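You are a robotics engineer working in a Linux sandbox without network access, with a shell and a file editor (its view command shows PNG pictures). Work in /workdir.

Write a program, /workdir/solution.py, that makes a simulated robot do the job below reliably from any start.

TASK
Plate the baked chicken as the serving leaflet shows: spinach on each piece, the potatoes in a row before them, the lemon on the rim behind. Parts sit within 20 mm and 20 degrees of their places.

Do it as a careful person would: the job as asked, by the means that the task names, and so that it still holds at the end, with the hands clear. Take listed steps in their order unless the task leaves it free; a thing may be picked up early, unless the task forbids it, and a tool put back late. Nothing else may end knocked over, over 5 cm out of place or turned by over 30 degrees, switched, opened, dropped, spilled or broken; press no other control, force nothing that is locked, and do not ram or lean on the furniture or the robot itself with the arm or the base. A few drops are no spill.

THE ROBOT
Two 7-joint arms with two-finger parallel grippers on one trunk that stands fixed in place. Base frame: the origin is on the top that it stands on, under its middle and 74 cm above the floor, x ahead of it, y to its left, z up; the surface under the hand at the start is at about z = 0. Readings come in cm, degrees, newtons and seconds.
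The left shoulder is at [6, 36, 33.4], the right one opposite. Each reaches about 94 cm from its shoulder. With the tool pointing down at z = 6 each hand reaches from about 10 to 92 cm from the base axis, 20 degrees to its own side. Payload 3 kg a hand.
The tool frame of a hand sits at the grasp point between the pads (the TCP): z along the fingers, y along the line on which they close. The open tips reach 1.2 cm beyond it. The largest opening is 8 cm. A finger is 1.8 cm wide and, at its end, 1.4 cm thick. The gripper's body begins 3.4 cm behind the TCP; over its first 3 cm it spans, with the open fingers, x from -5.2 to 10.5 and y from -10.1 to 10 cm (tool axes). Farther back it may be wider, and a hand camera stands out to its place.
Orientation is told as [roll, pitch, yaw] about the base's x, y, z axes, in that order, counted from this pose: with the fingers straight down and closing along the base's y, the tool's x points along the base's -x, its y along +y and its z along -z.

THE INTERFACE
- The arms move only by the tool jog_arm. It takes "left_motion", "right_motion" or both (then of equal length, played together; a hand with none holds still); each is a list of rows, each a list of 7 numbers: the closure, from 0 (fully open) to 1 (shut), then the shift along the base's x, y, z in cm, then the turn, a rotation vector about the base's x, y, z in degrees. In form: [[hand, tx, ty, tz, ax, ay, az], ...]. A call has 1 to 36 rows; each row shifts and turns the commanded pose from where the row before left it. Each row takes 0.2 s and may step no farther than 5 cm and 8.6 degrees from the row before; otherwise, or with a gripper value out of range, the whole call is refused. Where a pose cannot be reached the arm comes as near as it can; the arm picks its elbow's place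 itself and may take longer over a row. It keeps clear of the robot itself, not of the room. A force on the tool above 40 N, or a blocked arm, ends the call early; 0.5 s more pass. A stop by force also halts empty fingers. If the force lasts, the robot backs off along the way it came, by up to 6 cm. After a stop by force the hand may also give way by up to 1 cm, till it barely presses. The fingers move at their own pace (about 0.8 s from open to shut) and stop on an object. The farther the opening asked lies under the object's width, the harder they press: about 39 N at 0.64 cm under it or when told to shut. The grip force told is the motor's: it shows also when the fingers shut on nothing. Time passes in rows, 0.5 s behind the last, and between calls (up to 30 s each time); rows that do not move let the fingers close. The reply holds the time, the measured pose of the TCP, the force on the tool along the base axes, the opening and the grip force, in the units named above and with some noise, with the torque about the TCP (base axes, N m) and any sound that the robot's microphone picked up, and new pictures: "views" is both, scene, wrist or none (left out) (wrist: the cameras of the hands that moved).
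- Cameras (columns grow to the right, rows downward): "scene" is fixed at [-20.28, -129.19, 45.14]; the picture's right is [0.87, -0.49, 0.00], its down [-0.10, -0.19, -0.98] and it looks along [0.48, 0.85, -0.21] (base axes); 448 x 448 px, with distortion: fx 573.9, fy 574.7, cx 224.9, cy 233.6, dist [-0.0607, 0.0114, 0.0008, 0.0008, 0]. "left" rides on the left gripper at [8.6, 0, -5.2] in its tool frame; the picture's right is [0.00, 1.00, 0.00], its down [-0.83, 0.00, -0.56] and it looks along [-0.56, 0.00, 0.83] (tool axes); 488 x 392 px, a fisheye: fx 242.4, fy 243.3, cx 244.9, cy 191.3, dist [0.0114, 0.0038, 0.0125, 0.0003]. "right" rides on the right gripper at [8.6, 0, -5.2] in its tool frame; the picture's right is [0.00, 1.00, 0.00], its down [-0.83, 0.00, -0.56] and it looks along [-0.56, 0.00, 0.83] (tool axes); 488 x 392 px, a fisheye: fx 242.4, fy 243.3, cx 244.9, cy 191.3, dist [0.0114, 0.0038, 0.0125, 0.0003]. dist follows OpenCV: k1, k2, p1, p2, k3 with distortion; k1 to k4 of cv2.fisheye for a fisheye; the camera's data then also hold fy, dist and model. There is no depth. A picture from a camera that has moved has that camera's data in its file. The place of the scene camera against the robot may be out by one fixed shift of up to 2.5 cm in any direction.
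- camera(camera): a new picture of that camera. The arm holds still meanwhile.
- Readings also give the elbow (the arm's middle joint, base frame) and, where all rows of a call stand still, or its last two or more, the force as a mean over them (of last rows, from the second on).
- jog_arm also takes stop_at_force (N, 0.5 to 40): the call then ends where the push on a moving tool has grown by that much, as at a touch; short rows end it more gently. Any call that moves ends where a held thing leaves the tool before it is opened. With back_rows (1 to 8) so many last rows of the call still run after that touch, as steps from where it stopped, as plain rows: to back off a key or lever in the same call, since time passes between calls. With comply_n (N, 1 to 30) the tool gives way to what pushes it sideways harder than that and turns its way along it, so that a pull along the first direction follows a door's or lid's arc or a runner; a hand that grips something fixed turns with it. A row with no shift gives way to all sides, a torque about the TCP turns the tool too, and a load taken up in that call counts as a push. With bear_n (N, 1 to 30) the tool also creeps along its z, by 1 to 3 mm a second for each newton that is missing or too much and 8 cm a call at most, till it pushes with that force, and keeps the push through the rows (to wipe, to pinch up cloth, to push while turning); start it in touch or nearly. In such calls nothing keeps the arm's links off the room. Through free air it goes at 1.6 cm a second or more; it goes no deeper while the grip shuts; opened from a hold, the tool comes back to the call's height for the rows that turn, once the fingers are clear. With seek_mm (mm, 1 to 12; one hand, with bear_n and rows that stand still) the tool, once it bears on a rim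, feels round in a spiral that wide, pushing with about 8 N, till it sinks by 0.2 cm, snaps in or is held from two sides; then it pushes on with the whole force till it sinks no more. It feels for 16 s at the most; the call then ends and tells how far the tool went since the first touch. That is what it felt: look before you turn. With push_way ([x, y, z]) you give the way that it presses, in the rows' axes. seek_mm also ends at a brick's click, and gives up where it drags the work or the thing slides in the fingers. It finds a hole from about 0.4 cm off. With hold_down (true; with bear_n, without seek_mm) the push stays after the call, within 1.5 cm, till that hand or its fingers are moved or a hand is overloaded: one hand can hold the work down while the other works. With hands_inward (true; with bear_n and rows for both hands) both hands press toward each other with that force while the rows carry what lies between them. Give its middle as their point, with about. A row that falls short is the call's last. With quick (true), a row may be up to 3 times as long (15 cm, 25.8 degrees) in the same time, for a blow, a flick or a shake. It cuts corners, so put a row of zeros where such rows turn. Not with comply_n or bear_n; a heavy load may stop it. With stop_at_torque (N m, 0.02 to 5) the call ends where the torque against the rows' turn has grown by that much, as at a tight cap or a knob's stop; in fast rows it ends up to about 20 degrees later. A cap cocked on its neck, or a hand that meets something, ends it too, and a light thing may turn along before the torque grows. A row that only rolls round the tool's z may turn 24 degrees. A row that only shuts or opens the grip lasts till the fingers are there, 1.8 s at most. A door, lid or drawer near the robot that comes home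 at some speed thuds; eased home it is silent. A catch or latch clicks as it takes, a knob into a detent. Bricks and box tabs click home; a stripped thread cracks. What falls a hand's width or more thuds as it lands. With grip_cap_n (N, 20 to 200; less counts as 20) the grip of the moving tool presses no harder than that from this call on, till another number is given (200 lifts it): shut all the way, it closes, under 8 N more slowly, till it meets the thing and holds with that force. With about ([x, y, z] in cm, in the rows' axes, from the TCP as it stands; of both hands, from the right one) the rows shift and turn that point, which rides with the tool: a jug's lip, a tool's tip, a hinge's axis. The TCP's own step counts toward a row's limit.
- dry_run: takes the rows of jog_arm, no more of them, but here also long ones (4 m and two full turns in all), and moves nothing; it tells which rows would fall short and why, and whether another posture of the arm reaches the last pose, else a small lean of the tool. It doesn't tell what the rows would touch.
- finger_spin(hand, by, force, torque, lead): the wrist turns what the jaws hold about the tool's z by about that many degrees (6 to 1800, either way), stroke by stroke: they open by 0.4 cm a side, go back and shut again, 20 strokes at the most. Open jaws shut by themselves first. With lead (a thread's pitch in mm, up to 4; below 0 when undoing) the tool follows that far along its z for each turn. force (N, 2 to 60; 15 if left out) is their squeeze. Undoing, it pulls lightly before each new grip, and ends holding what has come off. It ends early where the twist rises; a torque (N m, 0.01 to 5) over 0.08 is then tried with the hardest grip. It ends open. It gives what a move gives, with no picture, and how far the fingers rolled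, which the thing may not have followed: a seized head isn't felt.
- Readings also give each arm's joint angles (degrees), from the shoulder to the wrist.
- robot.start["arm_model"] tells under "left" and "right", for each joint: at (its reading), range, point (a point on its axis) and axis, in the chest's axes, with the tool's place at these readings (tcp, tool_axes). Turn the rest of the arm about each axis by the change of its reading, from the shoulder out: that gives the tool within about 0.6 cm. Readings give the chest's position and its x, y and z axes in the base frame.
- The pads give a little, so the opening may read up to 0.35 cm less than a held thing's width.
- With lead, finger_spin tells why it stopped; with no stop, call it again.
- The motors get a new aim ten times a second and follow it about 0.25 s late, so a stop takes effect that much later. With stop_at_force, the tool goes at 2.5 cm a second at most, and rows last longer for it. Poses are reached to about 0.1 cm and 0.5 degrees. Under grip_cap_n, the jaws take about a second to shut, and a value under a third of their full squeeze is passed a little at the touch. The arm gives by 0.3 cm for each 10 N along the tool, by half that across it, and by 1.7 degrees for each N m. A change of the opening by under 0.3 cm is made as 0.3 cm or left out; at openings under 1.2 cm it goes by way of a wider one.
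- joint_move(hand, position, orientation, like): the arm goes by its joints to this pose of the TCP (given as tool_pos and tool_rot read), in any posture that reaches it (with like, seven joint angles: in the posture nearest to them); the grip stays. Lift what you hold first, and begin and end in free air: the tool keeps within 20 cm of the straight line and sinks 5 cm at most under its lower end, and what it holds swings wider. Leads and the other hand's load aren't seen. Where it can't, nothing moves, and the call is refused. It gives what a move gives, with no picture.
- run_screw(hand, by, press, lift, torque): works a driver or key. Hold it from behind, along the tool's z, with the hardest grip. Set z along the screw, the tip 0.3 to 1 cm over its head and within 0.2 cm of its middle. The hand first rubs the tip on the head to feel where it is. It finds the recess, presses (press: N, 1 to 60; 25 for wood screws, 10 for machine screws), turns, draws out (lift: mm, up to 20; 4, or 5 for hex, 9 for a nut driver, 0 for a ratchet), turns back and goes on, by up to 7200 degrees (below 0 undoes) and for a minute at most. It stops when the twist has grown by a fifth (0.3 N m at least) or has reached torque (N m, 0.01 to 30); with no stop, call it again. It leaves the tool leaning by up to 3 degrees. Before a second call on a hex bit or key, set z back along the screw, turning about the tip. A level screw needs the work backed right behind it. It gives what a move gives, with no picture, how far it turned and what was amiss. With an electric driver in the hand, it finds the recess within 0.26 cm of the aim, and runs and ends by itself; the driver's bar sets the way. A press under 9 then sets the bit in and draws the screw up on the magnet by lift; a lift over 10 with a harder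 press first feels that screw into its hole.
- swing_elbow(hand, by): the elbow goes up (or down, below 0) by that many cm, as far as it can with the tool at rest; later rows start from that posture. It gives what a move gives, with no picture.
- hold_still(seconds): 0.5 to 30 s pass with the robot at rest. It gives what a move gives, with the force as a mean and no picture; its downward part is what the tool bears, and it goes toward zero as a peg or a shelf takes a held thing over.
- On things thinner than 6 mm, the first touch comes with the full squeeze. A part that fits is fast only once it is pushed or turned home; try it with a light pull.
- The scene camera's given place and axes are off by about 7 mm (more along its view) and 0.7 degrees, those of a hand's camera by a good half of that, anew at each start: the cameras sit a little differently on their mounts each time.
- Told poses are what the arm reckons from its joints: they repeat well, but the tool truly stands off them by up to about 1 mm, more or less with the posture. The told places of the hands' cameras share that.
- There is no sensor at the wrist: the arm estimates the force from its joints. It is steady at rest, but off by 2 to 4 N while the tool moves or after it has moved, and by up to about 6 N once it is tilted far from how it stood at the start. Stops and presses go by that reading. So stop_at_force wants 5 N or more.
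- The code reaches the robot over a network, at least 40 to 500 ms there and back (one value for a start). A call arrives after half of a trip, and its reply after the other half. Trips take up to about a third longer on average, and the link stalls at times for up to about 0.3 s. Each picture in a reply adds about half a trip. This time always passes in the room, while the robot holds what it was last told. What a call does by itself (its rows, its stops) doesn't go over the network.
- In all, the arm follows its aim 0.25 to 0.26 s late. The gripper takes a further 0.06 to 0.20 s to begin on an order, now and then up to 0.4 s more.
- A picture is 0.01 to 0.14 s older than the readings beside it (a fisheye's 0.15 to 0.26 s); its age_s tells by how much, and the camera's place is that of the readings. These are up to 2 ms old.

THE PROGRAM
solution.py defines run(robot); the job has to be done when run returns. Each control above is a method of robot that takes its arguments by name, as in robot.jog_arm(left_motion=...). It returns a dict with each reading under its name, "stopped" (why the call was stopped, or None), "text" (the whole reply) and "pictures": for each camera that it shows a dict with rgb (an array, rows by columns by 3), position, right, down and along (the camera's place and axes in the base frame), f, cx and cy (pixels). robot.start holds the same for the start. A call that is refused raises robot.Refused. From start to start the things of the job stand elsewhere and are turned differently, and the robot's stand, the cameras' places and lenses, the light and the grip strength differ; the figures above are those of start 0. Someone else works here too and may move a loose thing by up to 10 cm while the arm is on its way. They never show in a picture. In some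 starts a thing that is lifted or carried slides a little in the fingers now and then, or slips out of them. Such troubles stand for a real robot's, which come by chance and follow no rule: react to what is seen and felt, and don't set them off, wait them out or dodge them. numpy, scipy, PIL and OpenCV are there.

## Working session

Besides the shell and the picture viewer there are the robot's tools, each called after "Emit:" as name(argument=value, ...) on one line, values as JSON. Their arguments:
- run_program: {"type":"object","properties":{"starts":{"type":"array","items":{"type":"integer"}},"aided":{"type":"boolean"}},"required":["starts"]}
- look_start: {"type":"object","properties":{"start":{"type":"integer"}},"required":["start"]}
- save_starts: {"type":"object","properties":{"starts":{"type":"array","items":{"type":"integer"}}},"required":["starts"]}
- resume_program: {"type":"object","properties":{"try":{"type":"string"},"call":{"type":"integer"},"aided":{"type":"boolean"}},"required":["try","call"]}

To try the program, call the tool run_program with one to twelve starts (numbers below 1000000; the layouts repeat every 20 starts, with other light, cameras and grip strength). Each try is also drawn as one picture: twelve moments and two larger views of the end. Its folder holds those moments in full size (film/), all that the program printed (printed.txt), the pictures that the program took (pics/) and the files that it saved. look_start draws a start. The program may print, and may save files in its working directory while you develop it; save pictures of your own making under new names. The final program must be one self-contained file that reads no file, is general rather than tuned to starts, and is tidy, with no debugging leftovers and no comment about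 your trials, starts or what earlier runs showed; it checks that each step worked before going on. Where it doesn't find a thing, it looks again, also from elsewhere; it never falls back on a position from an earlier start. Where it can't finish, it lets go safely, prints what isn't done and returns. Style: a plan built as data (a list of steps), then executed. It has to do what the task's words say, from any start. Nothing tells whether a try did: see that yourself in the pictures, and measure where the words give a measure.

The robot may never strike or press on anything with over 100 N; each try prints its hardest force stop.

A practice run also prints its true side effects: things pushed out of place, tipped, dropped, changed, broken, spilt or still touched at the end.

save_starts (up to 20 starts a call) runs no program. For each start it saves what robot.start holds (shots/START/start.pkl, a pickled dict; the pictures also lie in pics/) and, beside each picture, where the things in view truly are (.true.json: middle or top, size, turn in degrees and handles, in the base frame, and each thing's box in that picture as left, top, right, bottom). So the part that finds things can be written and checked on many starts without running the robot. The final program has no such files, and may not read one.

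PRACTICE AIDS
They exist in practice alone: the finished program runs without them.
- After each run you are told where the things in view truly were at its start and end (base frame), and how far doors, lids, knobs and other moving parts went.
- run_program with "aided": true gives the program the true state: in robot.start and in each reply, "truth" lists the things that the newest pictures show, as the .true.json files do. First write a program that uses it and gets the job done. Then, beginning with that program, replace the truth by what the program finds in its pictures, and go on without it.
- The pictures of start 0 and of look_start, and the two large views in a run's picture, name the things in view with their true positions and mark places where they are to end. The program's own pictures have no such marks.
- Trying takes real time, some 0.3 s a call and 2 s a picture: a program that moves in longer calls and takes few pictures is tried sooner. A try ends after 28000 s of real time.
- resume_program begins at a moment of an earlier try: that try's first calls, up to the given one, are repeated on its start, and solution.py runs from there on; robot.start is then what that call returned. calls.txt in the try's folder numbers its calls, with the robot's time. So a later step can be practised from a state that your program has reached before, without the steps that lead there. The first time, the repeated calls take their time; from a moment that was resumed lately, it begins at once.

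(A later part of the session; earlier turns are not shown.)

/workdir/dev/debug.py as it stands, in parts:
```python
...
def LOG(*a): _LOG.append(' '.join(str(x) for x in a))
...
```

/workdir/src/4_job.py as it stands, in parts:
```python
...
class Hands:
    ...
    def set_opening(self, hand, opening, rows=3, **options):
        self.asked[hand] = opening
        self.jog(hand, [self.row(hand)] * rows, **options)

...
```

```bash
cd /workdir; ls; ls src dev runs; wc -l src/* dev/*.py; cat src/1_model.py
```

```text
dev
pics
runs
shots
solution.py
src
start0
dev:
2_aided.py
base.py
build.py
cam.py
debug.py
exp_grip.py
exp_lemon.py
kin.py
layouts.py
leaf.png
lem.py
m_left.png
m_right.png
m_scene.png
mont.py
plantest.py
rect.png
showlem.sh
truth.py
v.png
views.png

runs:
002_start1
003_start0
004_start2
005_start7
006_start0
007_start11
008_start11
009_start8
010_start8
011_start19
012_start2
013_start2
014_start3
015_start13
016_start20
017_start20
017_start33
018_start33
019_start20
019_start33
020_start20
020_start38
021_start28
021_start38

src:
1_model.py
3_plan.py
4_job.py
  225 src/1_model.py
  283 src/3_plan.py
  314 src/4_job.py
   31 dev/2_aided.py
   25 dev/base.py
    9 dev/build.py
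   14 dev/cam.py
   14 dev/debug.py
   23 dev/exp_grip.py
   35 dev/exp_lemon.py
   28 dev/kin.py
   16 dev/layouts.py
   37 dev/lem.py
    9 dev/mont.py
   19 dev/plantest.py
   20 dev/truth.py
 1102 total
"""Plate the baked chicken as the serving leaflet shows.

Lengths are in cm and angles in degrees, in the base frame. A pose of a hand is the array
[x, y, z, roll, pitch, yaw]. Everything is found with the two hand cameras.
"""
import itertools
import math
from dataclasses import dataclass, replace

import cv2
import numpy as np
from scipy.optimize import least_squares
from scipy.spatial.transform import Rotation


# ------------------------------------------------------------------ the things and the plan

@dataclass(frozen=True)
class Kind:
    """A kind of food. Its x axis runs along its length; it is gripped across its width."""
    name: str
    count: int
    half: tuple          # half length and half width
    corner: float        # radius of the outline's corners
    height: float
    repeat: int          # the turn after which it looks the same
    grip_width: float    # the opening at which the pads press gently
    grip_heights: tuple  # of the TCP over its underside, best first
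    grip_shifts: tuple   # of the TCP along the pads, best first


CHICKEN = Kind('chicken', 2, (4.4, 2.3), 2.1, 2.6, 360, 4.35, (2.15, 2.45), (0, -0.8, 0.8))
SPINACH = Kind('spinach', 2, (1.8, 1.8), 1.8, 1.7, 15, 3.33, (1.6, 1.85), (0, -0.4, 0.4))
POTATO = Kind('potato', 3, (1.6, 1.6), 1.0, 2.5, 90, 2.97, (2.3, 1.9), (0,))
LEMON = Kind('lemon', 1, (3.0, 1.2), 1.1, 1.9, 360, 2.2, (1.2,), (0,))
KINDS = (CHICKEN, SPINACH, POTATO, LEMON)


@dataclass(frozen=True)
class Step:
    """Put a piece so far ahead of and to the left of the plate's middle, turned by so much."""
    name: str
    kind: Kind
    ahead: float
    left: float
    turn: float = 0.0
    needs: tuple = ()


PLAN = [
    Step('right chicken', CHICKEN, 2.7, -3.45),
    Step('left chicken', CHICKEN, 2.7, 3.45),
    Step('right spinach', SPINACH, 2.7, -3.45, needs=('right chicken',)),
    Step('left spinach', SPINACH, 2.7, 3.45, needs=('left chicken',)),
    Step('left potato', POTATO, -4.1, 3.9),
    Step('right potato', POTATO, -4.1, -3.9),
    Step('middle potato', POTATO, -5.3, 0.0),
    Step('lemon', LEMON, 10.4, 0.0, turn=-90.0),
]


@dataclass(frozen=True)
class Vessel:
    """A rounded rectangular dish with an upright wall."""
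    name: str
    half: tuple
    corner: float
    height: float
    wall: float   # from the outer edge to the inner face, at the top
    draft: float  # how much the inner face comes in for each cm down
    floor: float


PAN = Vessel('pan', (14.0, 11.0), 2.6, 3.5, 0.8, 0.15, 0.43)
TRAY = Vessel('tray', (12.0, 8.5), 1.4, 1.1, 0.55, 0.0, 0.43)

PLATE_RADIUS, PLATE_HEIGHT = 13.4, 2.3
PLATE_PROFILE = ((6.7, 7.4, 8.45, 9.4, PLATE_RADIUS), (0.65, 0.9, 1.52, 1.85, PLATE_HEIGHT))
LEAFLET_HALF_WIDTH, LEAFLET_HEIGHT, LEAFLET_LEAN = 21.0, 26.5, 0.506


def turned(xy, angle):
    """Points of the plane, turned about the origin."""
    c, s = math.cos(math.radians(angle)), math.sin(math.radians(angle))
    return np.asarray(xy, float) @ np.array([[c, s], [-s, c]])


def wrapped(angle, period=360):
    return (angle + period / 2) % period - period / 2


def length(vectors):
    return np.linalg.norm(vectors, axis=-1)


@dataclass(frozen=True, eq=False)
class Spot:
    """Where a thing lies and how it is turned."""
    xy: np.ndarray
    yaw: float

    def local(self, xy):
        return turned(np.asarray(xy)[..., :2] - self.xy, -self.yaw)

    def world(self, xy):
        return turned(xy, self.yaw) + self.xy

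    def outside(self, shape, xy):
        """How far points are outside the outline of a Kind or Vessel lying here."""
        q = np.abs(self.local(xy)) - shape.half + shape.corner
        return length(np.maximum(q, 0)) + np.minimum(q.max(-1), 0) - shape.corner


@dataclass(frozen=True, eq=False)
class Food(Spot):
    kind: Kind
    z: float = 0.0        # of its underside
    slope: float = 0.0    # of what it lies on, across its width
    score: float = 0.0    # how clearly it was seen


def outline(shape, count):
    """Points round the outline of a Kind or Vessel in its own axes, with their outward normals."""
    angles = np.linspace(0, 2 * np.pi, count, endpoint=False)
    normals = np.stack([np.cos(angles), np.sin(angles)], -1)
    straight = np.array(shape.half) - shape.corner
    return np.sign(normals.round(6)) * straight + shape.corner * normals, normals


def lump(kind, rings):
    """Points on a rounded lump, from rings given as height and share of the full outline."""
    ring = outline(kind, 20)[0]
    return np.array([[*(share * xy), z] for z, share in rings for xy in ring])


def wedge(kind, angle):
    """Points on a wedge that lies on one cut face, its straight edge along x and its rind to +y."""
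    (a, b), arc = kind.half, np.linspace(-np.pi / 2, np.pi / 2, 17)
    return np.array([[a * math.sin(t), 2 * b * math.cos(t) * math.cos(turn) - b, 2 * b * math.cos(t) * math.sin(turn)]
                     for t in arc for turn in np.radians(np.linspace(0, angle, 4))])


BODIES = {CHICKEN: lump(CHICKEN, ((0.1, 0.9), (1.0, 1.0), (2.3, 0.72))),
          SPINACH: lump(SPINACH, ((0.1, 0.9), (0.7, 1.0), (1.5, 0.6))),
          POTATO: lump(POTATO, ((0.1, 0.8), (1.2, 1.0), (2.4, 0.7))),
          LEMON: wedge(LEMON, 52)}


def gap(beside, above):
    """The distance from an upright block, given how far points are beside and above it."""
    return np.where((beside > 0) & (above > 0), np.hypot(beside, above), np.maximum(beside, above))


class Scene:
    """What is known of the table top."""

    def __init__(self):
        self.plate = None    # yaw: the way from the potatoes' side to the lemon's
        self.leaflet = None  # the middle of its foot, facing along -x
        self.vessels = {}
        self.foods = []

    def floor(self, xy):
        """The height of the table or of the dish under these points."""
        xy = np.asarray(xy)[..., :2]
        z = np.zeros(xy.shape[:-1])
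        for vessel, spot in self.vessels.items():
            z = np.where(spot.outside(vessel, xy) < -vessel.wall, vessel.floor, z)
        if self.plate is not None:
            r = length(xy - self.plate.xy)
            z = np.where(r < PLATE_RADIUS, np.interp(r, *PLATE_PROFILE), z)
        return z

    def resting(self, kind, xy, yaw, score=0.0):
        """A piece as it lies at this place; spinach may lie on chicken."""
        spot = Spot(np.asarray(xy, float), yaw)
        for under in self.foods:
            if kind is SPINACH and under.kind is CHICKEN and under.outside(CHICKEN, spot.xy) < -0.3:
                return Food(spot.xy, yaw, kind, under.z + CHICKEN.height, 0.0, score)
        feet = 0.7 * np.array(kind.half) * [[1, 0], [-1, 0], [0, 1], [0, -1]]
        z = self.floor(spot.world(feet))
        slope = math.degrees(math.atan2(z[2] - z[3], 2 * feet[2, 1]))
        return Food(spot.xy, yaw, kind, max(z[:2].mean(), z[2:].mean()), slope, score)

    def room(self, points, skip=None):
        """How far the nearest of these points is from walls, food and the leaflet."""
        z = points[:, 2]
        gaps = [np.array([10.0])]
        for vessel, spot in self.vessels.items():
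            out = spot.outside(vessel, points)
            inner = -vessel.wall - vessel.draft * np.maximum(vessel.height - z, 0)
            gaps.append(gap(np.maximum(out, inner - out), z - vessel.height))
        if self.plate is not None:
            out = length(points[:, :2] - self.plate.xy) - PLATE_RADIUS
            gaps.append(gap(out, z - PLATE_HEIGHT)[out > 0])
        if self.leaflet is not None:
            x, y = self.leaflet.local(points).T
            before = (LEAFLET_LEAN * z - x) / math.hypot(1, LEAFLET_LEAN)
            gaps.append(gap(gap(before, np.abs(y) - LEAFLET_HALF_WIDTH), z - LEAFLET_HEIGHT))
        for food in self.foods:
            if food is not skip:
                gaps.append(gap(food.outside(food.kind, points), z - food.z - food.kind.height))
        return float(np.concatenate(gaps).min())

    def headroom(self, points):
        """How far the lowest of these points is above the table or the dish under it."""
        return float((points[:, 2] - self.floor(points)).min())

    def place(self, step):
        """The piece of a step as it is to lie; spinach goes on the chicken as that lies."""
        xy = self.plate.world([step.ahead, step.left])
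        if step.kind is SPINACH:
            for under in self.foods:
                if under.kind is CHICKEN and length(under.xy - xy) < 2.0:
                    xy = under.xy
        return self.resting(step.kind, xy, self.plate.yaw + step.turn)

    def served(self, step, reach=1.1, turn=12.0):
        """The piece that lies at the place of a step, or None."""
        place = self.place(step)
        for food in self.foods:
            if (food.kind is step.kind and length(food.xy - place.xy) < reach
                    and abs(wrapped(food.yaw - place.yaw, food.kind.repeat)) < turn):
                return food
        return None
```

```bash
cd /workdir; cat src/3_plan.py
```

```text
# ------------------------------------------------------------------ the hands' shape and reach

SHOULDERS = {'left': np.array([6.0, 36.0, 33.4]), 'right': np.array([6.0, -36.0, 33.4])}
SIDES = {'left': 1, 'right': -1}
OTHER = {'left': 'right', 'right': 'left'}
WIDE_OPEN, FINGERTIP = 8.0, 1.2
CAMERA = np.array([8.6, 0.0, -5.2])
FINGER = np.array([[x, share * thickness, z]
                   for z, thickness in ((FINGERTIP, 1.4), (0.3, 1.45), (-0.6, 1.5), (-1.4, 2.0), (-2.2, 2.6))
                   for x in (-0.9, 0, 0.9) for share in (0, 0.5, 1)])
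PALM = np.array([*itertools.product((-2.2, 0, 2.2), np.linspace(-10.1, 10.1, 25), (-3.4,)),
                 *itertools.product((-2.8, 2.8), (-10.1, 10.1), (-6.5, -10)),
                 *itertools.product((-5.3, -3.7), (-1.7, 0, 1.7), (-4.2, -8)),
                 *itertools.product((7.5, 9, 10.6), (-1.3, 0, 1.3), (-4.6, -7)),
                 *itertools.product((-7, 7), (-7, 7), (-24,))])


def tool_axes(pose):
    return Rotation.from_euler('xyz', pose[3:], degrees=True).as_matrix() * [-1, 1, -1]


def placed(points, pose):
    return points @ tool_axes(pose).T + pose[:3]


def hand_shape(opening):
    """Points on the fingers, the palm and the wrist, in the tool's axes."""
    finger = FINGER + [0, opening / 2, 0]
    return np.vstack([finger, finger * [1, -1, 1], PALM])


def food_shape(food, lift=0.0):
    """Points on a piece as it lies, or lifted by so much."""
    body = BODIES[food.kind]
    return np.c_[food.world(body[:, :2]), body[:, 2] + food.z + lift]


def withdrawn(pose, distance):
    """The pose drawn back along the fingers."""
    return np.r_[pose[:3] - distance * tool_axes(pose)[:, 2], pose[3:]]


def raised_to(pose, z):
    return withdrawn(pose, (z - pose[2]) / -tool_axes(pose)[2, 2])


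def wrist_middle(hand, pose):
    """The yaw at which the last joint is in the middle of its range."""
    x, y, _ = withdrawn(pose, 20.7)[:3] - SHOULDERS[hand]
    return math.degrees(math.atan2(y, x)) - 45 * SIDES[hand]


def unwound(hand, pose):
    """The pose with its yaw counted as the last joint turns."""
    middle = wrist_middle(hand, pose)
    return np.r_[pose[:5], middle + wrapped(pose[5] - middle)]


def in_reach(hand, pose):
    """Whether the arm gets there with its elbow up and away from the other arm."""
    axis = tool_axes(pose)[:, 2]
    to_shoulder = SHOULDERS[hand] - (pose[:3] - 20.7 * axis)
    along = to_shoulder @ axis
    span = math.hypot(along, length(to_shoulder - along * axis) - 8.8)
    return (21.4 < span < 70 and abs(pose[5] - wrist_middle(hand, pose)) < 152
            and length(pose[:2] - SHOULDERS[OTHER[hand]][:2]) > 27)


def hands_near(xy):
    return sorted(SHOULDERS, key=lambda hand: length(xy - SHOULDERS[hand][:2]))


def between(poses, step, turn):
    """The poses after the first, with more in between so that no step is longer than given."""
    filled = []
    for a, b in zip(poses, poses[1:]):
        count = max(1, math.ceil(length(b[:3] - a[:3]) / step), math.ceil(np.abs(b[3:] - a[3:]).sum() / turn))
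        filled += [a + (b - a) * k / count for k in range(1, count + 1)]
    return filled


# ------------------------------------------------------------------ planning moves

HOVER = 6.0         # how far a hand stays back before it goes in
RELEASE_GAP = 0.35  # how far each finger stands off a piece that it has let go
SPARES = (0.7, 0.45, 0.25)  # how far each finger may stand off a piece on the way in
LEAST_ROOM, FAIR_ROOM, AMPLE_ROOM = 0.18, 0.35, 0.6
PITCHES = (0, 10, 20, 28, 36, -10, -20)


@dataclass(frozen=True)
class Hold:
    """How a hand meets a piece: 'pinch' grips it, 'cage' pushes it about between loose
    fingers, 'press' drags it under the shut fingertips."""
    hand: str
    way: str
    turn: float
    pitch: float
    shift: float
    height: float
    opening: float = 0.0

    def pose(self, food):
        yaw = food.yaw + self.turn
        xy = food.xy + turned([self.shift, 0], yaw)
        if self.way == 'cage':
            xy = xy + turned([0, 0.25], food.yaw)
        roll = food.slope * math.cos(math.radians(self.turn)) if food.kind is LEMON else 0.0
        xy = xy + turned([0, -self.height * math.sin(math.radians(roll))], yaw)
        return unwound(self.hand, np.r_[xy, food.z + self.height, roll, self.pitch, yaw])

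    def release(self, food):
        return 0.0 if self.way == 'press' else 2 * (food.kind.half[1] + RELEASE_GAP)


@dataclass(frozen=True)
class Move:
    """Take a piece to a goal: through the air, or along its floor by way of some stations."""
    food: Food
    goal: Food
    hold: Hold
    stations: tuple = ()

    def slide_route(self):
        start = self.hold.pose(self.food)
        return [np.r_[self.hold.pose(station)[:2], start[2:5], start[5] + station.yaw - self.food.yaw]
                for station in (self.food, *self.stations, self.goal)]


class Planner:
    """Chooses holds and routes that keep the hand clear of everything in the scene."""

    def __init__(self, scene):
        self.scene = scene

    def free(self, hand, pose, shape, margin, skip=None):
        points = placed(shape, pose)
        return (in_reach(hand, pose) and self.scene.headroom(points) > margin
                and self.scene.room(points, skip) > margin)

    def route(self, hand, start, goal, shape, margin=1.0, skip=None):
        """Poses that lead to the goal: straight, or turning at a place with room for that."""
        z = max(start[2], goal[2])
        ways = [[goal]]
        for rise, (x, y) in itertools.product((0, 6), ((35, 18), (36, 36), (28, 0))):
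            hub = [x, y * SIDES[hand], z + rise]
            ways.append([np.r_[hub, start[3:]], np.r_[hub, goal[3:]], goal])
        for way in ways:
            if all(self.free(hand, pose, shape, margin, skip) for pose in between([start] + way, 1.5, 12)):
                return way
        return None

    def carry_route(self, move, start):
        """The lowest way for a held piece from the start pose to a little over its goal."""
        end = move.hold.pose(move.goal)
        taken = move.hold.pose(move.food)
        load = (food_shape(move.food) - taken[:3]) @ tool_axes(taken)
        shape = np.vstack([hand_shape(move.food.kind.grip_width), load])
        for z in max(start[2], end[2] + 1.5, taken[2] + 1.5) + np.arange(0, 7.5, 0.75):
            up = raised_to(start, z)
            way = self.route(move.hold.hand, up, raised_to(end, z), shape, 0.7, move.food)
            if way:
                return [up] + way
        return None

    def room_to_enter(self, hold, food, opening, skip):
        """The least room that the hand has on its way in to a piece; below zero if it can't."""
        pose = hold.pose(food)
        if not (in_reach(hold.hand, pose) and in_reach(hold.hand, withdrawn(pose, HOVER))):
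            return -1.0
        shape = hand_shape(opening)
        points = np.vstack([placed(shape, withdrawn(pose, back)) for back in (0, 1.2, 3)])
        on_floor = food.kind is LEMON and hold.way == 'pinch'
        if self.scene.headroom(points) < (-0.15 if on_floor else 0.1):
            return -1.0
        return self.scene.room(points, skip)

    def holds(self, hand, food, way, pitch):
        """The holds at this pitch with room for the fingers, as (cost, room, hold), the best first."""
        kind, found = food.kind, []
        turns = range(0, 360, 30 if way == 'press' else min(kind.repeat, 180))
        heights = {'pinch': kind.grip_heights, 'cage': (2.1, 2.35), 'press': (kind.height + FINGERTIP,)}[way]
        for turn, shift, height in itertools.product(turns, kind.grip_shifts, heights):
            hold = Hold(hand, way, turn, pitch, shift, height)
            best = LEAST_ROOM
            for spare in SPARES:
                if spare <= best:
                    break
                opening = 0.0 if way == 'press' else 2 * (kind.half[1] + spare)
                room = min(self.room_to_enter(hold, food, opening, food), spare)
                if room > best:
                    best, hold = room, replace(hold, opening=opening)
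                if room < -0.5:
                    break
            if best > LEAST_ROOM:
                cost = (4 * (SPARES[0] - best) + 1.5 * abs(shift) + 0.3 * heights.index(height)
                        + 0.003 * abs(hold.pose(food)[5]))
                found.append((cost, best, hold))
        return sorted(found, key=lambda item: item[0])

    def carries(self, hand, food, place, least_room):
        """Moves that take a piece through the air to a place, the best first."""
        if min(self.scene.room(food_shape(food, lift), food) for lift in (1, 2, 3)) < -0.35:
            return
        goals = [replace(place, yaw=place.yaw + turn, z=place.z + drop)
                 for turn in range(0, 360, max(food.kind.repeat, 45)) for drop in (0, 0.3)]
        for pitch in (0,) if food.kind is LEMON else PITCHES:
            options = []
            for cost, room, hold in self.holds(hand, food, 'pinch', pitch)[:12]:
                for goal in goals if room > least_room else ():
                    room_there = self.room_to_enter(hold, goal, hold.release(food), food)
                    swing = abs(hold.pose(goal)[5] - hold.pose(food)[5])
                    if room_there > 0.0:
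                        more = 3 * max(SPARES[0] - room_there, 0) + 0.004 * swing + goal.z - place.z
                        options.append((cost + more, Move(food, goal, hold)))
            for _, move in sorted(options, key=lambda item: item[0])[:3]:
                if self.carry_route(move, move.hold.pose(food)):
                    yield move

    def slides(self, hand, food, place):
        """Moves that slide a piece along its floor to where it can be carried from."""
        holds = [hold for way in (('cage',) if food.kind is LEMON else ('pinch', 'press')) for pitch in PITCHES
                 for _, _, hold in self.holds(hand, food, way, pitch)[:4]]
        for distance in (2.0, 3.0, 4.5, 6.5, 9.0, 12.0) if holds else ():
            for *stations, goal in self.tracks(food, distance):
                move = next(filter(self.hand_follows, (Move(food, goal, hold, tuple(stations)) for hold in holds)), None)
                if move and self.can_carry_from(move, place):
                    yield move

    def tracks(self, food, distance):
        """Free tracks of this length, the best first. A caged wedge goes only sideways, but it
        can be turned before and after."""
        wedge = food.kind is LEMON
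        tight = min(self.scene.room(food_shape(food), food), 0.15) - 0.15
        found = []
        for first, way, last in (itertools.product((0, 40, -40), (90, -90, 70, -70, 110, -110), (0, 40, -40, 80, -80))
                                 if wedge else itertools.product((0,), range(0, 360, 30), (0,))):
            start = replace(food, yaw=food.yaw + first)
            moved = self.scene.resting(food.kind, start.world(turned([distance, 0], way)), start.yaw)
            goal = replace(moved, yaw=moved.yaw + last)
            room = self.scene.room(food_shape(goal), food)
            if room < 0.8 or abs(goal.z - food.z) > 0.2:
                continue
            track = [food, start, moved, goal]
            if all(self.scene.room(food_shape(replace(a, xy=a.xy + t * (b.xy - a.xy), yaw=a.yaw + t * (b.yaw - a.yaw))),
                                   food) > tight for a, b in zip(track, track[1:]) for t in (0.2, 0.4, 0.6, 0.8, 1)):
                found.append(((2 * abs(first) + abs(last)) / 40 - room, track[1:]))
        return [track for _, track in sorted(found, key=lambda item: item[0])]

    def hand_follows(self, move):
        shape = hand_shape(move.hold.release(move.food))
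        return all(self.free(move.hold.hand, pose, shape, 0.08, move.food)
                   for pose in between(move.slide_route(), 1.0, 15))

    def can_carry_from(self, slide, place):
        """Whether the piece, once slid, can be carried to its place with room to spare."""
        foods = self.scene.foods
        self.scene.foods = [slide.goal if food is slide.food else food for food in foods]
        carry = next(self.carries(slide.hold.hand, slide.goal, place, AMPLE_ROOM), None)
        self.scene.foods = foods
        return carry is not None

    def moves(self, pieces, place):
        """All ways of getting one of these pieces to a place, or ready to go there, the best first."""
        pieces = sorted(pieces, key=lambda food: length(food.xy - SHOULDERS[hands_near(food.xy)[0]][:2]))
        for rank in (0, 1):
            for food in pieces:
                yield from self.carries(hands_near(food.xy)[rank], food, place, FAIR_ROOM)
            for food in reversed(pieces):
                yield from self.slides(hands_near(food.xy)[rank], food, place)
            for food in pieces:
                yield from self.carries(hands_near(food.xy)[rank], food, place, LEAST_ROOM)

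    def viewpoints(self, hand, xy, height, yaw):
        """Poses with the camera over a point, or as near to that as there is room for."""
        for back, rise, pitch in itertools.product((0, 2, 4, 7, 10), (0, 5), (20, 30)):
            pose = np.array([0.0, 0.0, 0.0, 0.0, pitch, yaw])
            pose[:3] = np.r_[xy, height + rise] - [back, 0, 0] - tool_axes(pose) @ CAMERA
            pose = unwound(hand, pose)
            if self.free(hand, pose, hand_shape(WIDE_OPEN), 1.5):
                yield pose
```

```bash
cd /workdir; cat src/4_job.py; cat dev/2_aided.py dev/debug.py dev/build.py
```

```text
# ------------------------------------------------------------------ moving the hands

class Hands:
    """Moves the hands through poses and works the fingers."""

    def __init__(self, robot):
        self.robot = robot
        self.readings = robot.start
        self.asked = dict.fromkeys(SHOULDERS, WIDE_OPEN)

    def pose(self, hand):
        return unwound(hand, np.r_[self.readings[hand + '_tool_pos'], self.readings[hand + '_tool_rot']])

    def row(self, hand, shift=(0, 0, 0), turn=(0, 0, 0)):
        return [float(value) for value in (np.clip(1 - self.asked[hand] / WIDE_OPEN, 0, 1), *shift, *turn)]

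    def rows(self, hand, poses, step, turn):
        path = [self.pose(hand)]
        path += between(path + list(poses), step, turn)
        turns = Rotation.from_euler('xyz', [pose[3:] for pose in path], degrees=True)
        return [self.row(hand, (b - a)[:3], (turns[k + 1] * turns[k].inv()).as_rotvec(degrees=True))
                for k, (a, b) in enumerate(zip(path, path[1:]))]

    def jog(self, hand, rows, **options):
        """Plays rows; False if the robot stopped them early."""
        for first in range(0, len(rows), 36):
            self.readings = self.robot.jog_arm(**{hand + '_motion': rows[first:first + 36]}, **options)
            if self.readings['stopped']:
                LOG('stop', self.readings['stopped'][:70], self.pose(hand).round(1))  #D
                return False
        return True

    def move(self, hand, poses, step=4.0, turn=8.0, **options):
        """Goes through the poses; False if the hand did not get to the last."""
        if not self.jog(hand, self.rows(hand, poses, step, turn) + [self.row(hand)], **options):
            return False
        miss = self.pose(hand) - poses[-1]
        if not (length(miss[:3]) < 0.8 and length(miss[3:]) < 4): LOG('miss', miss.round(1))  #D
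        return length(miss[:3]) < 0.8 and length(miss[3:]) < 4

    def can_pass(self, hand, poses):
        reply = self.robot.dry_run(**{hand + '_motion': self.rows(hand, poses, 100, 60)})
        if 'every row is in reach' not in reply['text']: LOG('dry', reply['text'][:150])  #D
        return 'every row is in reach' in reply['text']

    def set_opening(self, hand, opening, rows=3, **options):
        self.asked[hand] = opening
        self.jog(hand, [self.row(hand)] * rows, **options)

    def holds(self, hand, kind):
        return (self.readings[hand + '_grip_force'] > 0.7
                and abs(self.readings[hand + '_opening'] - kind.grip_width) < 1.0)

    def pinch(self, hand, kind, **options):
        """Closes until the pads press lightly, always from just outside the piece so that they
        meet it softly. False if nothing is there."""
        for opening in kind.grip_width - np.arange(0, 0.7, 0.15):
            self.set_opening(hand, opening + 0.45, **options)
            self.set_opening(hand, opening, **options)
            LOG('pinch %.2f %.2f/%.1f' % (self.asked[hand], self.readings[hand + '_opening'], self.readings[hand + '_grip_force']))  #D
            if self.readings[hand + '_grip_force'] > 1.6:
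                break
        return self.holds(hand, kind)


# ------------------------------------------------------------------ doing the job

WIDE_VIEW, CLOSE_VIEW = 30.0, 22.0  # heights of the camera
TOUCH = 7.0                         # the push in newtons that ends a careful move
ATTEMPTS = 8                        # for one step
SEARCH = [(34, 28), (34, -28), (32, 0), (36, 46), (36, -46), (46, 14), (46, -14), (22, 14), (22, -14),
          (50, 36), (50, -36), (24, 50), (24, -50)]


class Job:
    """Works through the plan, looking before and after every move."""

    def __init__(self, robot):
        self.robot = robot
        self.hands = Hands(robot)
        self.scene = Scene()
        self.planner = Planner(self.scene)
        self.mounts = {}
        self.active = None

    # -- getting about

    @staticmethod
    def rest_pose(hand):
        return np.array([36.0, 50 * SIDES[hand], 50, 0, 0, 0])

    def begin(self):
        """Takes both hands up over the leaflet and out to the sides."""
        for hand in SHOULDERS:
            pose = self.hands.pose(hand)
            self.hands.move(hand, [np.r_[pose[:2], max(pose[2], 38), pose[3:]], self.rest_pose(hand)])

    def travel(self, hand, goal):
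        """Takes an empty hand to a pose, after the other has made way."""
        if self.active not in (None, hand):
            self.park()
        start = self.hands.pose(hand)
        shape = hand_shape(max(self.hands.asked[hand], self.hands.readings[hand + '_opening']))
        way = self.planner.route(hand, start, goal, shape, 0.6)
        if way is None:
            LOG('noroute', start.round(0), goal.round(0))  #D
            return False
        self.active = hand
        return self.hands.move(hand, way)

    def park(self):
        if self.active is not None:
            hand, pose = self.active, self.hands.pose(self.active)
            if not self.travel(hand, self.rest_pose(hand)):
                self.hands.move(hand, [raised_to(pose, max(pose[2], 14)), self.rest_pose(hand)])
            self.active = None

    # -- looking

    def picture(self, hand, tag=''):
        reply = self.robot.camera(camera=hand)
        KEEP(self, hand, reply, tag)  #D
        return Picture(reply['pictures'][hand], self.mounts.get(hand, np.zeros(6)), reply.get('truth'))

    def picture_over(self, hand, xy, height, yaw=0.0, tag=''):
        """A picture from above a point, or None if the hand can't get there."""
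        self.hands.asked[hand] = WIDE_OPEN
        for pose in itertools.islice(self.planner.viewpoints(hand, xy, height, yaw), 3):
            if self.travel(hand, pose):
                return self.picture(hand, tag)
        return None

    def look(self, xy, height, hand=None, tag=''):
        """Brings the scene up to date round a point."""
        xy = np.asarray(xy, float)
        if hand is None:
            hand = self.active if self.active and abs(xy[1]) < 12 else hands_near(xy)[0]
        picture = self.picture_over(hand, xy, height, tag=tag)
        if picture is not None:
            observe(self.scene, picture)

    def calibrate(self, hand):
        """Finds how the camera sits on a hand, from the plate's rim seen from several sides."""
        side = -SIDES[hand]
        views = [self.picture_over(hand, self.scene.plate.xy + shift, height, yaw * side, 'cal')
                 for shift, height, yaw in (((0, 0), 30, 0), ((2, 4 * side), 27, 80), ((3, 0), 19, 160), ((0, 0), 17, 70), ((-3, -4 * side), 20, 0))]
        self.mounts[hand] = np.zeros(6)

    def survey(self):
        self.look(SEARCH[2], 36, 'right', 'first')
        self.look(self.scene.plate.xy + [12, 0], WIDE_VIEW + 2, 'right', 'leaf')
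        self.calibrate('right')
        self.look(SEARCH[1], WIDE_VIEW + 3, tag='survey')
        self.look(SEARCH[0], WIDE_VIEW + 3, tag='survey')
        self.calibrate('left')

    def loose(self, step):
        """The pieces that a step may use: strays on the plate first, else all that aren't served."""
        served = [self.scene.served(other, 1.8, 18) for other in PLAN if other is not step]
        pieces = [food for food in self.scene.foods if food.kind is step.kind and food not in served]
        return [food for food in pieces if length(food.xy - self.scene.plate.xy) < PLATE_RADIUS] or pieces

    def search(self, step):
        """Looks all over the table until a piece for the step turns up."""
        for xy in SEARCH:
            if self.loose(step):
                break
            self.look(xy, WIDE_VIEW, tag='search')
        return self.loose(step)

    # -- handling

    def choose(self, step):
        """The best move for a step that the arm can really make."""
        pieces = self.loose(step)
        for move in itertools.islice(self.planner.moves(pieces, self.scene.place(step)), 8):
            hold, taken = move.hold, move.hold.pose(move.food)
            if self.active != hold.hand:
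                self.park()
            way = self.planner.route(hold.hand, self.hands.pose(hold.hand), withdrawn(taken, HOVER),
                                     hand_shape(hold.opening), 0.6)
            onward = move.slide_route() if move.stations else self.planner.carry_route(move, taken) + [hold.pose(move.goal)]
            if way and self.hands.can_pass(hold.hand, way + [taken] + onward):
                return move
        return None

    def reach_for(self, move):
        """Brings the fingers round the piece. Gives the move as last seen, or None."""
        hand = move.hold.hand
        self.hands.asked[hand] = move.hold.opening
        if not self.travel(hand, withdrawn(move.hold.pose(move.food), HOVER)):
            return None
        seen = confirm(self.scene, self.picture(hand, 'pre'), move.food)
        if seen is None:
            LOG('gone')  #D
            return None
        self.scene.foods = [seen if food is move.food else food for food in self.scene.foods]
        move = replace(move, food=seen)
        taken = move.hold.pose(seen)
        by_touch = move.hold.way == 'pinch' and seen.kind is LEMON
        if not (self.hands.move(hand, [withdrawn(taken, HOVER - 1.5)], 1.5)
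                and self.hands.move(hand, [withdrawn(taken, 0.8)], 0.45, stop_at_force=TOUCH)
                and self.hands.move(hand, [withdrawn(taken, -0.25 * by_touch)], 0.15, stop_at_force=TOUCH)):
            if self.hands.pose(hand)[2] > taken[2] + 0.6:
                return None
        return move

    def grip(self, move):
        """Takes hold. The slippery wedge is only held by its foot, so the fingertips bear on the floor."""
        hand, kind = move.hold.hand, move.food.kind
        if kind is not LEMON:
            return self.hands.pinch(hand, kind)
        self.hands.set_opening(hand, move.hold.opening, bear_n=10)
        return self.hands.pinch(hand, kind, bear_n=10)

    def slide(self, move):
        hand, way = move.hold.hand, move.slide_route()[1:]
        if move.hold.way == 'press':
            push = dict(bear_n=7 if move.food.kind is CHICKEN else 4, push_way=[0, 0, -1])
            self.hands.set_opening(hand, 0.0, **push)
            level = self.hands.pose(hand)[2]
            LOG('press z %.2f' % (level - way[0][2]), self.hands.readings[hand + '_contact_force'])  #D
            self.hands.move(hand, [np.r_[pose[:2], level, pose[3:]] for pose in way], 0.3, **push)
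        elif move.hold.way == 'cage':
            self.hands.set_opening(hand, 1.7 - 0.8 * (move.hold.height - 2.1))
            self.hands.move(hand, way, 0.6, 6, stop_at_force=2 * TOUCH)
        elif self.grip(move):
            self.hands.move(hand, [pose + [0, 0, 0.1, 0, 0, 0] for pose in way], 0.6, 6, stop_at_force=2 * TOUCH)

    def carry(self, move, step):
        """Lifts the piece, takes it over the plate and sets it down; False if it was lost on the way."""
        hand, kind = move.hold.hand, move.food.kind
        if not self.grip(move):
            return False
        for _ in range(3):
            way = self.planner.carry_route(move, self.hands.pose(hand))
            if way is None:
                LOG('nocarry')  #D
                break
            if not (self.hands.move(hand, way[:1], 0.6) and self.hands.holds(hand, kind)
                    and self.hands.move(hand, way[1:], 2.5, 7) and self.hands.holds(hand, kind)):
                LOG('lost', self.hands.readings[hand + '_opening'], self.hands.readings[hand + '_grip_force'])  #D
                return False
            if not follow_plate(self.scene, self.picture(hand, 'hover')):
                break
            place = self.scene.place(step)
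            move = replace(move, goal=replace(place, yaw=move.goal.yaw + wrapped(place.yaw - move.goal.yaw, kind.repeat)))
        end = move.hold.pose(move.goal) + [0, 0, 0.08, 0, 0, 0]
        self.hands.move(hand, [withdrawn(end, 1.2)], 0.5, stop_at_force=TOUCH) and \
            self.hands.move(hand, [end], 0.2, stop_at_force=TOUCH)
        LOG('put %.2f/%.1f' % (self.hands.readings[hand + '_opening'], self.hands.readings[hand + '_grip_force']))  #D
        self.scene.foods = [food for food in self.scene.foods if food is not move.food]
        return True

    def let_go(self, hand, opening):
        """Opens the fingers a little and draws them back out."""
        if self.hands.asked[hand] < opening:
            self.hands.set_opening(hand, opening)
        pose = self.hands.pose(hand)
        if pose[2] < 12:
            self.hands.move(hand, [raised_to(pose, pose[2] + 2.5)], 0.6)
            self.hands.move(hand, [raised_to(pose, max(pose[2] + 4, 9.5))], 2.5)

    def serve(self, step):
        """Brings a piece to the place of a step and sees that it lies there."""
        for attempt in range(ATTEMPTS):
            if self.scene.served(step) or (attempt > 2 and self.scene.served(step, 1.6, 16)):
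                return
            pieces = self.search(step)
            if not pieces:
                return
            self.look(np.mean([food.xy for food in pieces if length(food.xy - pieces[0].xy) < 12], 0), CLOSE_VIEW, tag='close')
            planned = self.choose(step) if self.loose(step) else None
            if planned is None:
                LOG('noplan', step.name)  #D
                continue
            LOG(step.name, planned.hold.hand, planned.hold.way, 'slide' * bool(planned.stations), planned.hold.pose(planned.food).round(1), planned.hold.pose(planned.goal).round(1), planned.hold.opening)  #D
            hand, move = planned.hold.hand, self.reach_for(planned)
            carried = False
            if move is not None and move.stations:
                self.slide(move)
            elif move is not None:
                carried = self.carry(move, step)
            left_at = self.hands.pose(hand)[:2]
            self.let_go(hand, planned.hold.release(planned.food))
            if carried:
                self.look(self.scene.plate.xy, WIDE_VIEW, hand, 'plate')
            elif not (move and move.stations):
                self.look(left_at, WIDE_VIEW, hand, 'lost')
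            else:
                self.scene.foods = [move.goal if food is move.food else food for food in self.scene.foods]

    def undone(self):
        return [step for step in PLAN if not self.scene.served(step, 1.8, 18)]

    def work(self):
        self.begin()
        self.survey()
        for _ in range(2):
            for step in self.undone():
                if not {other.name for other in self.undone()} & set(step.needs):
                    self.serve(step)
        self.park()


def run(robot):
    job = Job(robot)
    try:  #D
        job.work()
    finally:  #D
        FINISH(job)  #D
    print('Not done:', ', '.join(step.name for step in job.undone()) or 'nothing')

class Picture:
    def __init__(self, data, mount, truth=None):
        self.data, self.truth = data, truth
    def shows(self, P):
        p=self.data; d=np.asarray(P,float)-p['position']
        x,y,z=d@p['right'],d@p['down'],d@p['along']; r=np.hypot(x,y)+1e-9; th=np.arctan2(r,z)
        u,v=p['cx']+p['f']*th*x/r,p['cy']+p['fy']*th*y/r
        return 60<u<430 and 15<v<250
def observe(scene, picture):
    for t in picture.truth:
        n=t['name']; xy=np.array(t['centre'][:2],float)
        if 'plate' in n: scene.plate=Spot(xy,t['yaw']+90)
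        elif 'leaflet' in n: sp=Spot(xy,t['yaw']+90); scene.leaflet=Spot(sp.world([-9.65,0]),sp.yaw)
        elif 'pan' in n: scene.vessels[PAN]=Spot(xy,t['yaw']+90)
        elif 'tray' in n: scene.vessels[TRAY]=Spot(xy,t['yaw']+90)
    scene.foods=[f for f in scene.foods if not picture.shows([*f.xy,f.z+1])]
    for k in KINDS:
        for t in picture.truth:
            if k.name in t['name'] and picture.shows(t['centre']):
                scene.foods=[f for f in scene.foods if f.kind is not k or length(f.xy-t['centre'][:2])>1.5]
                scene.foods.append(scene.resting(k,t['centre'][:2],t['yaw']))
        while sum(f.kind is k for f in scene.foods)>k.count: scene.foods.remove([f for f in scene.foods if f.kind is k][0])
def confirm(scene, picture, food):
    for t in picture.truth:
        if food.kind.name in t['name'] and length(food.xy-t['centre'][:2])<.8: return scene.resting(food.kind,t['centre'][:2],food.yaw+wrapped(t['yaw']-food.yaw))
def follow_plate(scene, picture):
    for t in picture.truth:
        if 'plate' in t['name'] and length(scene.plate.xy-t['centre'][:2])>.5:
            scene.plate=Spot(np.array(t['centre'][:2],float),t['yaw']+90); return True
    return False

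import pickle as _pk, time as _tm
_SHOTS=[]; _LOG=[]
def LOG(*a): _LOG.append(' '.join(str(x) for x in a))
def KEEP(job,hand,reply,tag):
    _SHOTS.append(dict(tag=tag,hand=hand,pic=reply['pictures'][hand],truth=reply.get('truth'),pose=job.hands.pose(hand),opening=job.hands.readings[hand+'_opening'],mount=job.mounts.get(hand),log=len(_LOG)))
    _LOG.append('  [%d %s t=%s]'%(len(_SHOTS)-1,tag,job.hands.readings.get('time')))
def FINISH(job):
    _pk.dump(_SHOTS,open('shots.pkl','wb')); open('log.txt','w').write('\n'.join(_LOG)+'\n')
    o=[]
    for st in PLAN:
        f=job.scene.plate and job.scene.served(st,3,180)
        if f: o.append('%s %.1f,%.1f/%d'%(st.kind.name[0],*job.scene.plate.local(f.xy),wrapped(f.yaw-job.scene.plate.yaw-st.turn,f.kind.repeat)))
    print(' '.join(o),'| pics',len(_SHOTS),'cpu %.0f'%_tm.process_time(),{k:sum(l.startswith(k) for l in _LOG) for k in ('stop','lost','gone','no','miss','dry') if any(l.startswith(k) for l in _LOG)})
import sys,re
mode=sys.argv[1]
R=lambda p:open('/workdir/'+p).read()
vis=R('dev/2_aided.py') if mode=='aided' else R('src/2_vision.py')
s=R('src/1_model.py')+vis+R('src/3_plan.py')+R('src/4_job.py')
if mode=='final':
    s=''.join(l for l in s.splitlines(True) if not l.rstrip().endswith('#D'))
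else: s+=R('dev/debug.py')
open('/workdir/solution.py','w').write(s); compile(s,'solution.py','exec'); print(len(s.splitlines()),'lines')
```

```bash
cd /workdir; python3 - <<'E'
import re
p='src/4_job.py'; s=open(p).read()
s=s.replace("""            self.set_opening(hand, opening, **options)
            LOG('pinch""","""            self.set_opening(hand, opening, **options)
            if self.readings['stopped'] or self.readings[hand + '_grip_force'] > 8:
                LOG('jump %.2f %.2f/%.1f' % (self.asked[hand], self.readings[hand + '_opening'], self.readings[hand + '_grip_force']))  #D
                self.set_opening(hand, opening)
            LOG('pinch""")
s=s.replace("bear_n=10","bear_n=5")
open(p,'w').write(s)
p='dev/debug.py'; s=open(p).read()
s=s.replace("('stop','lost'","('stop','jump','lost'")
open(p,'w').write(s)
E
python3 dev/build.py aided; cat runs/021_start28/log.txt | head -80
```

```text
870 lines
  [0  t=11.3]
  [1  t=14.3]
  [2 close t=16.3]
left potato right pinch  [ 31.2 -31.4   2.7   0.   20.   43. ] [30.2  3.4  2.9  0.  20.  -1. ] 4.6
  [3 pre t=19.2]
stop stopped in row 3 (right hand): the held thing left the tool; the comma [ 31.2 -31.4   2.8   0.4  20.   43.5]
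pinch 2.97 2.96/6.1
  [4 hover t=35.9]
put 2.96/5.9
  [5 plate t=46.6]
  [6 close t=49.4]
right potato right pinch  [ 30.5 -24.2   2.7   0.   10.    0. ] [30.  -4.4  2.9  0.  10.  -1. ] 4.6
  [7 pre t=51.8]
pinch 2.97 3.04/3.5
  [8 hover t=66.6]
put 3.04/3.3
  [9 plate t=77.5]
  [10 close t=80.3]
middle potato right pinch  [ 36.3 -26.    2.7   0.    0.   12. ] [28.9 -0.5  2.9  0.   0.  89. ] 4.6
  [11 pre t=83.2]
pinch 2.97 3.00/4.2
  [12 hover t=100.8]
put 3.00/3.8
  [13 plate t=113.3]
  [14  t=116.3]
  [15 pre t=120.7]
stop stopped in row 8 (right hand): the force on the tool changed by as muc [ 41.3 -30.2   1.6   0.2   0.2  98.1]
  [16  t=161.9]
  [17 pre t=166.3]
stop stopped in row 7 (right hand): the force on the tool changed by as muc [ 39.6 -27.6   1.7   0.1   0.2  97.6]
  [18  t=206.8]
  [19 pre t=211.2]
stop stopped in row 8 (right hand): the force on the tool changed by as muc [ 39.5 -27.8   1.7   0.1  -0.1  97.3]
  [20  t=252.0]
  [21 pre t=256.4]
stop stopped in row 8 (right hand): the force on the tool changed by as muc [ 39.6 -27.6   1.7   0.2   0.1  96.9]
  [22  t=297.5]
  [23 pre t=302.0]
stop stopped in row 7 (right hand): the force on the tool changed by as muc [ 39.7 -27.6   1.7   0.    0.   95.8]
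stop stopped in row 4 (right hand): the held thing left the tool; the comma [ 39.7 -27.6   1.7  -0.1   0.   95.8]
  [24  t=324.7]
  [25 pre t=329.1]
stop stopped in row 9 (right hand): the force on the tool changed by as muc [ 39.7 -27.7   1.6   0.1   0.2  95.9]
  [26  t=371.1]
  [27 pre t=375.4]
stop stopped in row 8 (right hand): the force on the tool changed by as muc [ 39.6 -27.7   1.6   0.1  -0.5  95.6]
stop stopped in row 6 (right hand): the force on the tool passed its limit  [ 40.  -27.6   2.    0.1  -0.4  95.3]
stop stopped in row 3 (right hand): the held thing left the tool; the comma [ 39.9 -27.7   2.6   0.1  -0.3  95.3]
  [28  t=399.1]
  [29 pre t=403.4]
stop stopped in row 8 (right hand): the force on the tool changed by as muc [ 40.2 -27.6   1.6  -0.4   0.   95. ]
  [30  t=444.1]
  [31 pre t=448.4]
stop stopped in row 8 (right hand): the force on the tool changed by as muc [ 39.6 -27.6   1.6   0.    0.1  95. ]
  [32  t=489.1]
  [33 pre t=493.4]
  [34  t=534.5]
  [35 pre t=538.9]
stop stopped in row 8 (right hand): the force on the tool changed by as muc [ 39.5 -27.8   1.6  -0.1   0.2  94.8]
  [36  t=579.7]
  [37 pre t=584.1]
stop stopped in row 8 (right hand): the force on the tool changed by as muc [ 39.5 -27.6   1.6   0.1   0.3  95.1]
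  [38  t=624.7]
  [39 pre t=629.1]
stop stopped in row 9 (right hand): the force on the tool changed by as muc [ 39.6 -27.8   1.6   0.4   0.1  94.9]
stop stopped in row 3 (right hand): the force on the tool passed its limit  [ 39.8 -27.8   2.1  -0.2   0.1  94.9]
  [40  t=652.6]
  [41 pre t=657.0]
stop stopped in row 8 (right hand): the force on the tool changed by as muc [ 40.1 -27.5   1.6   0.1  -0.1  94.9]
```

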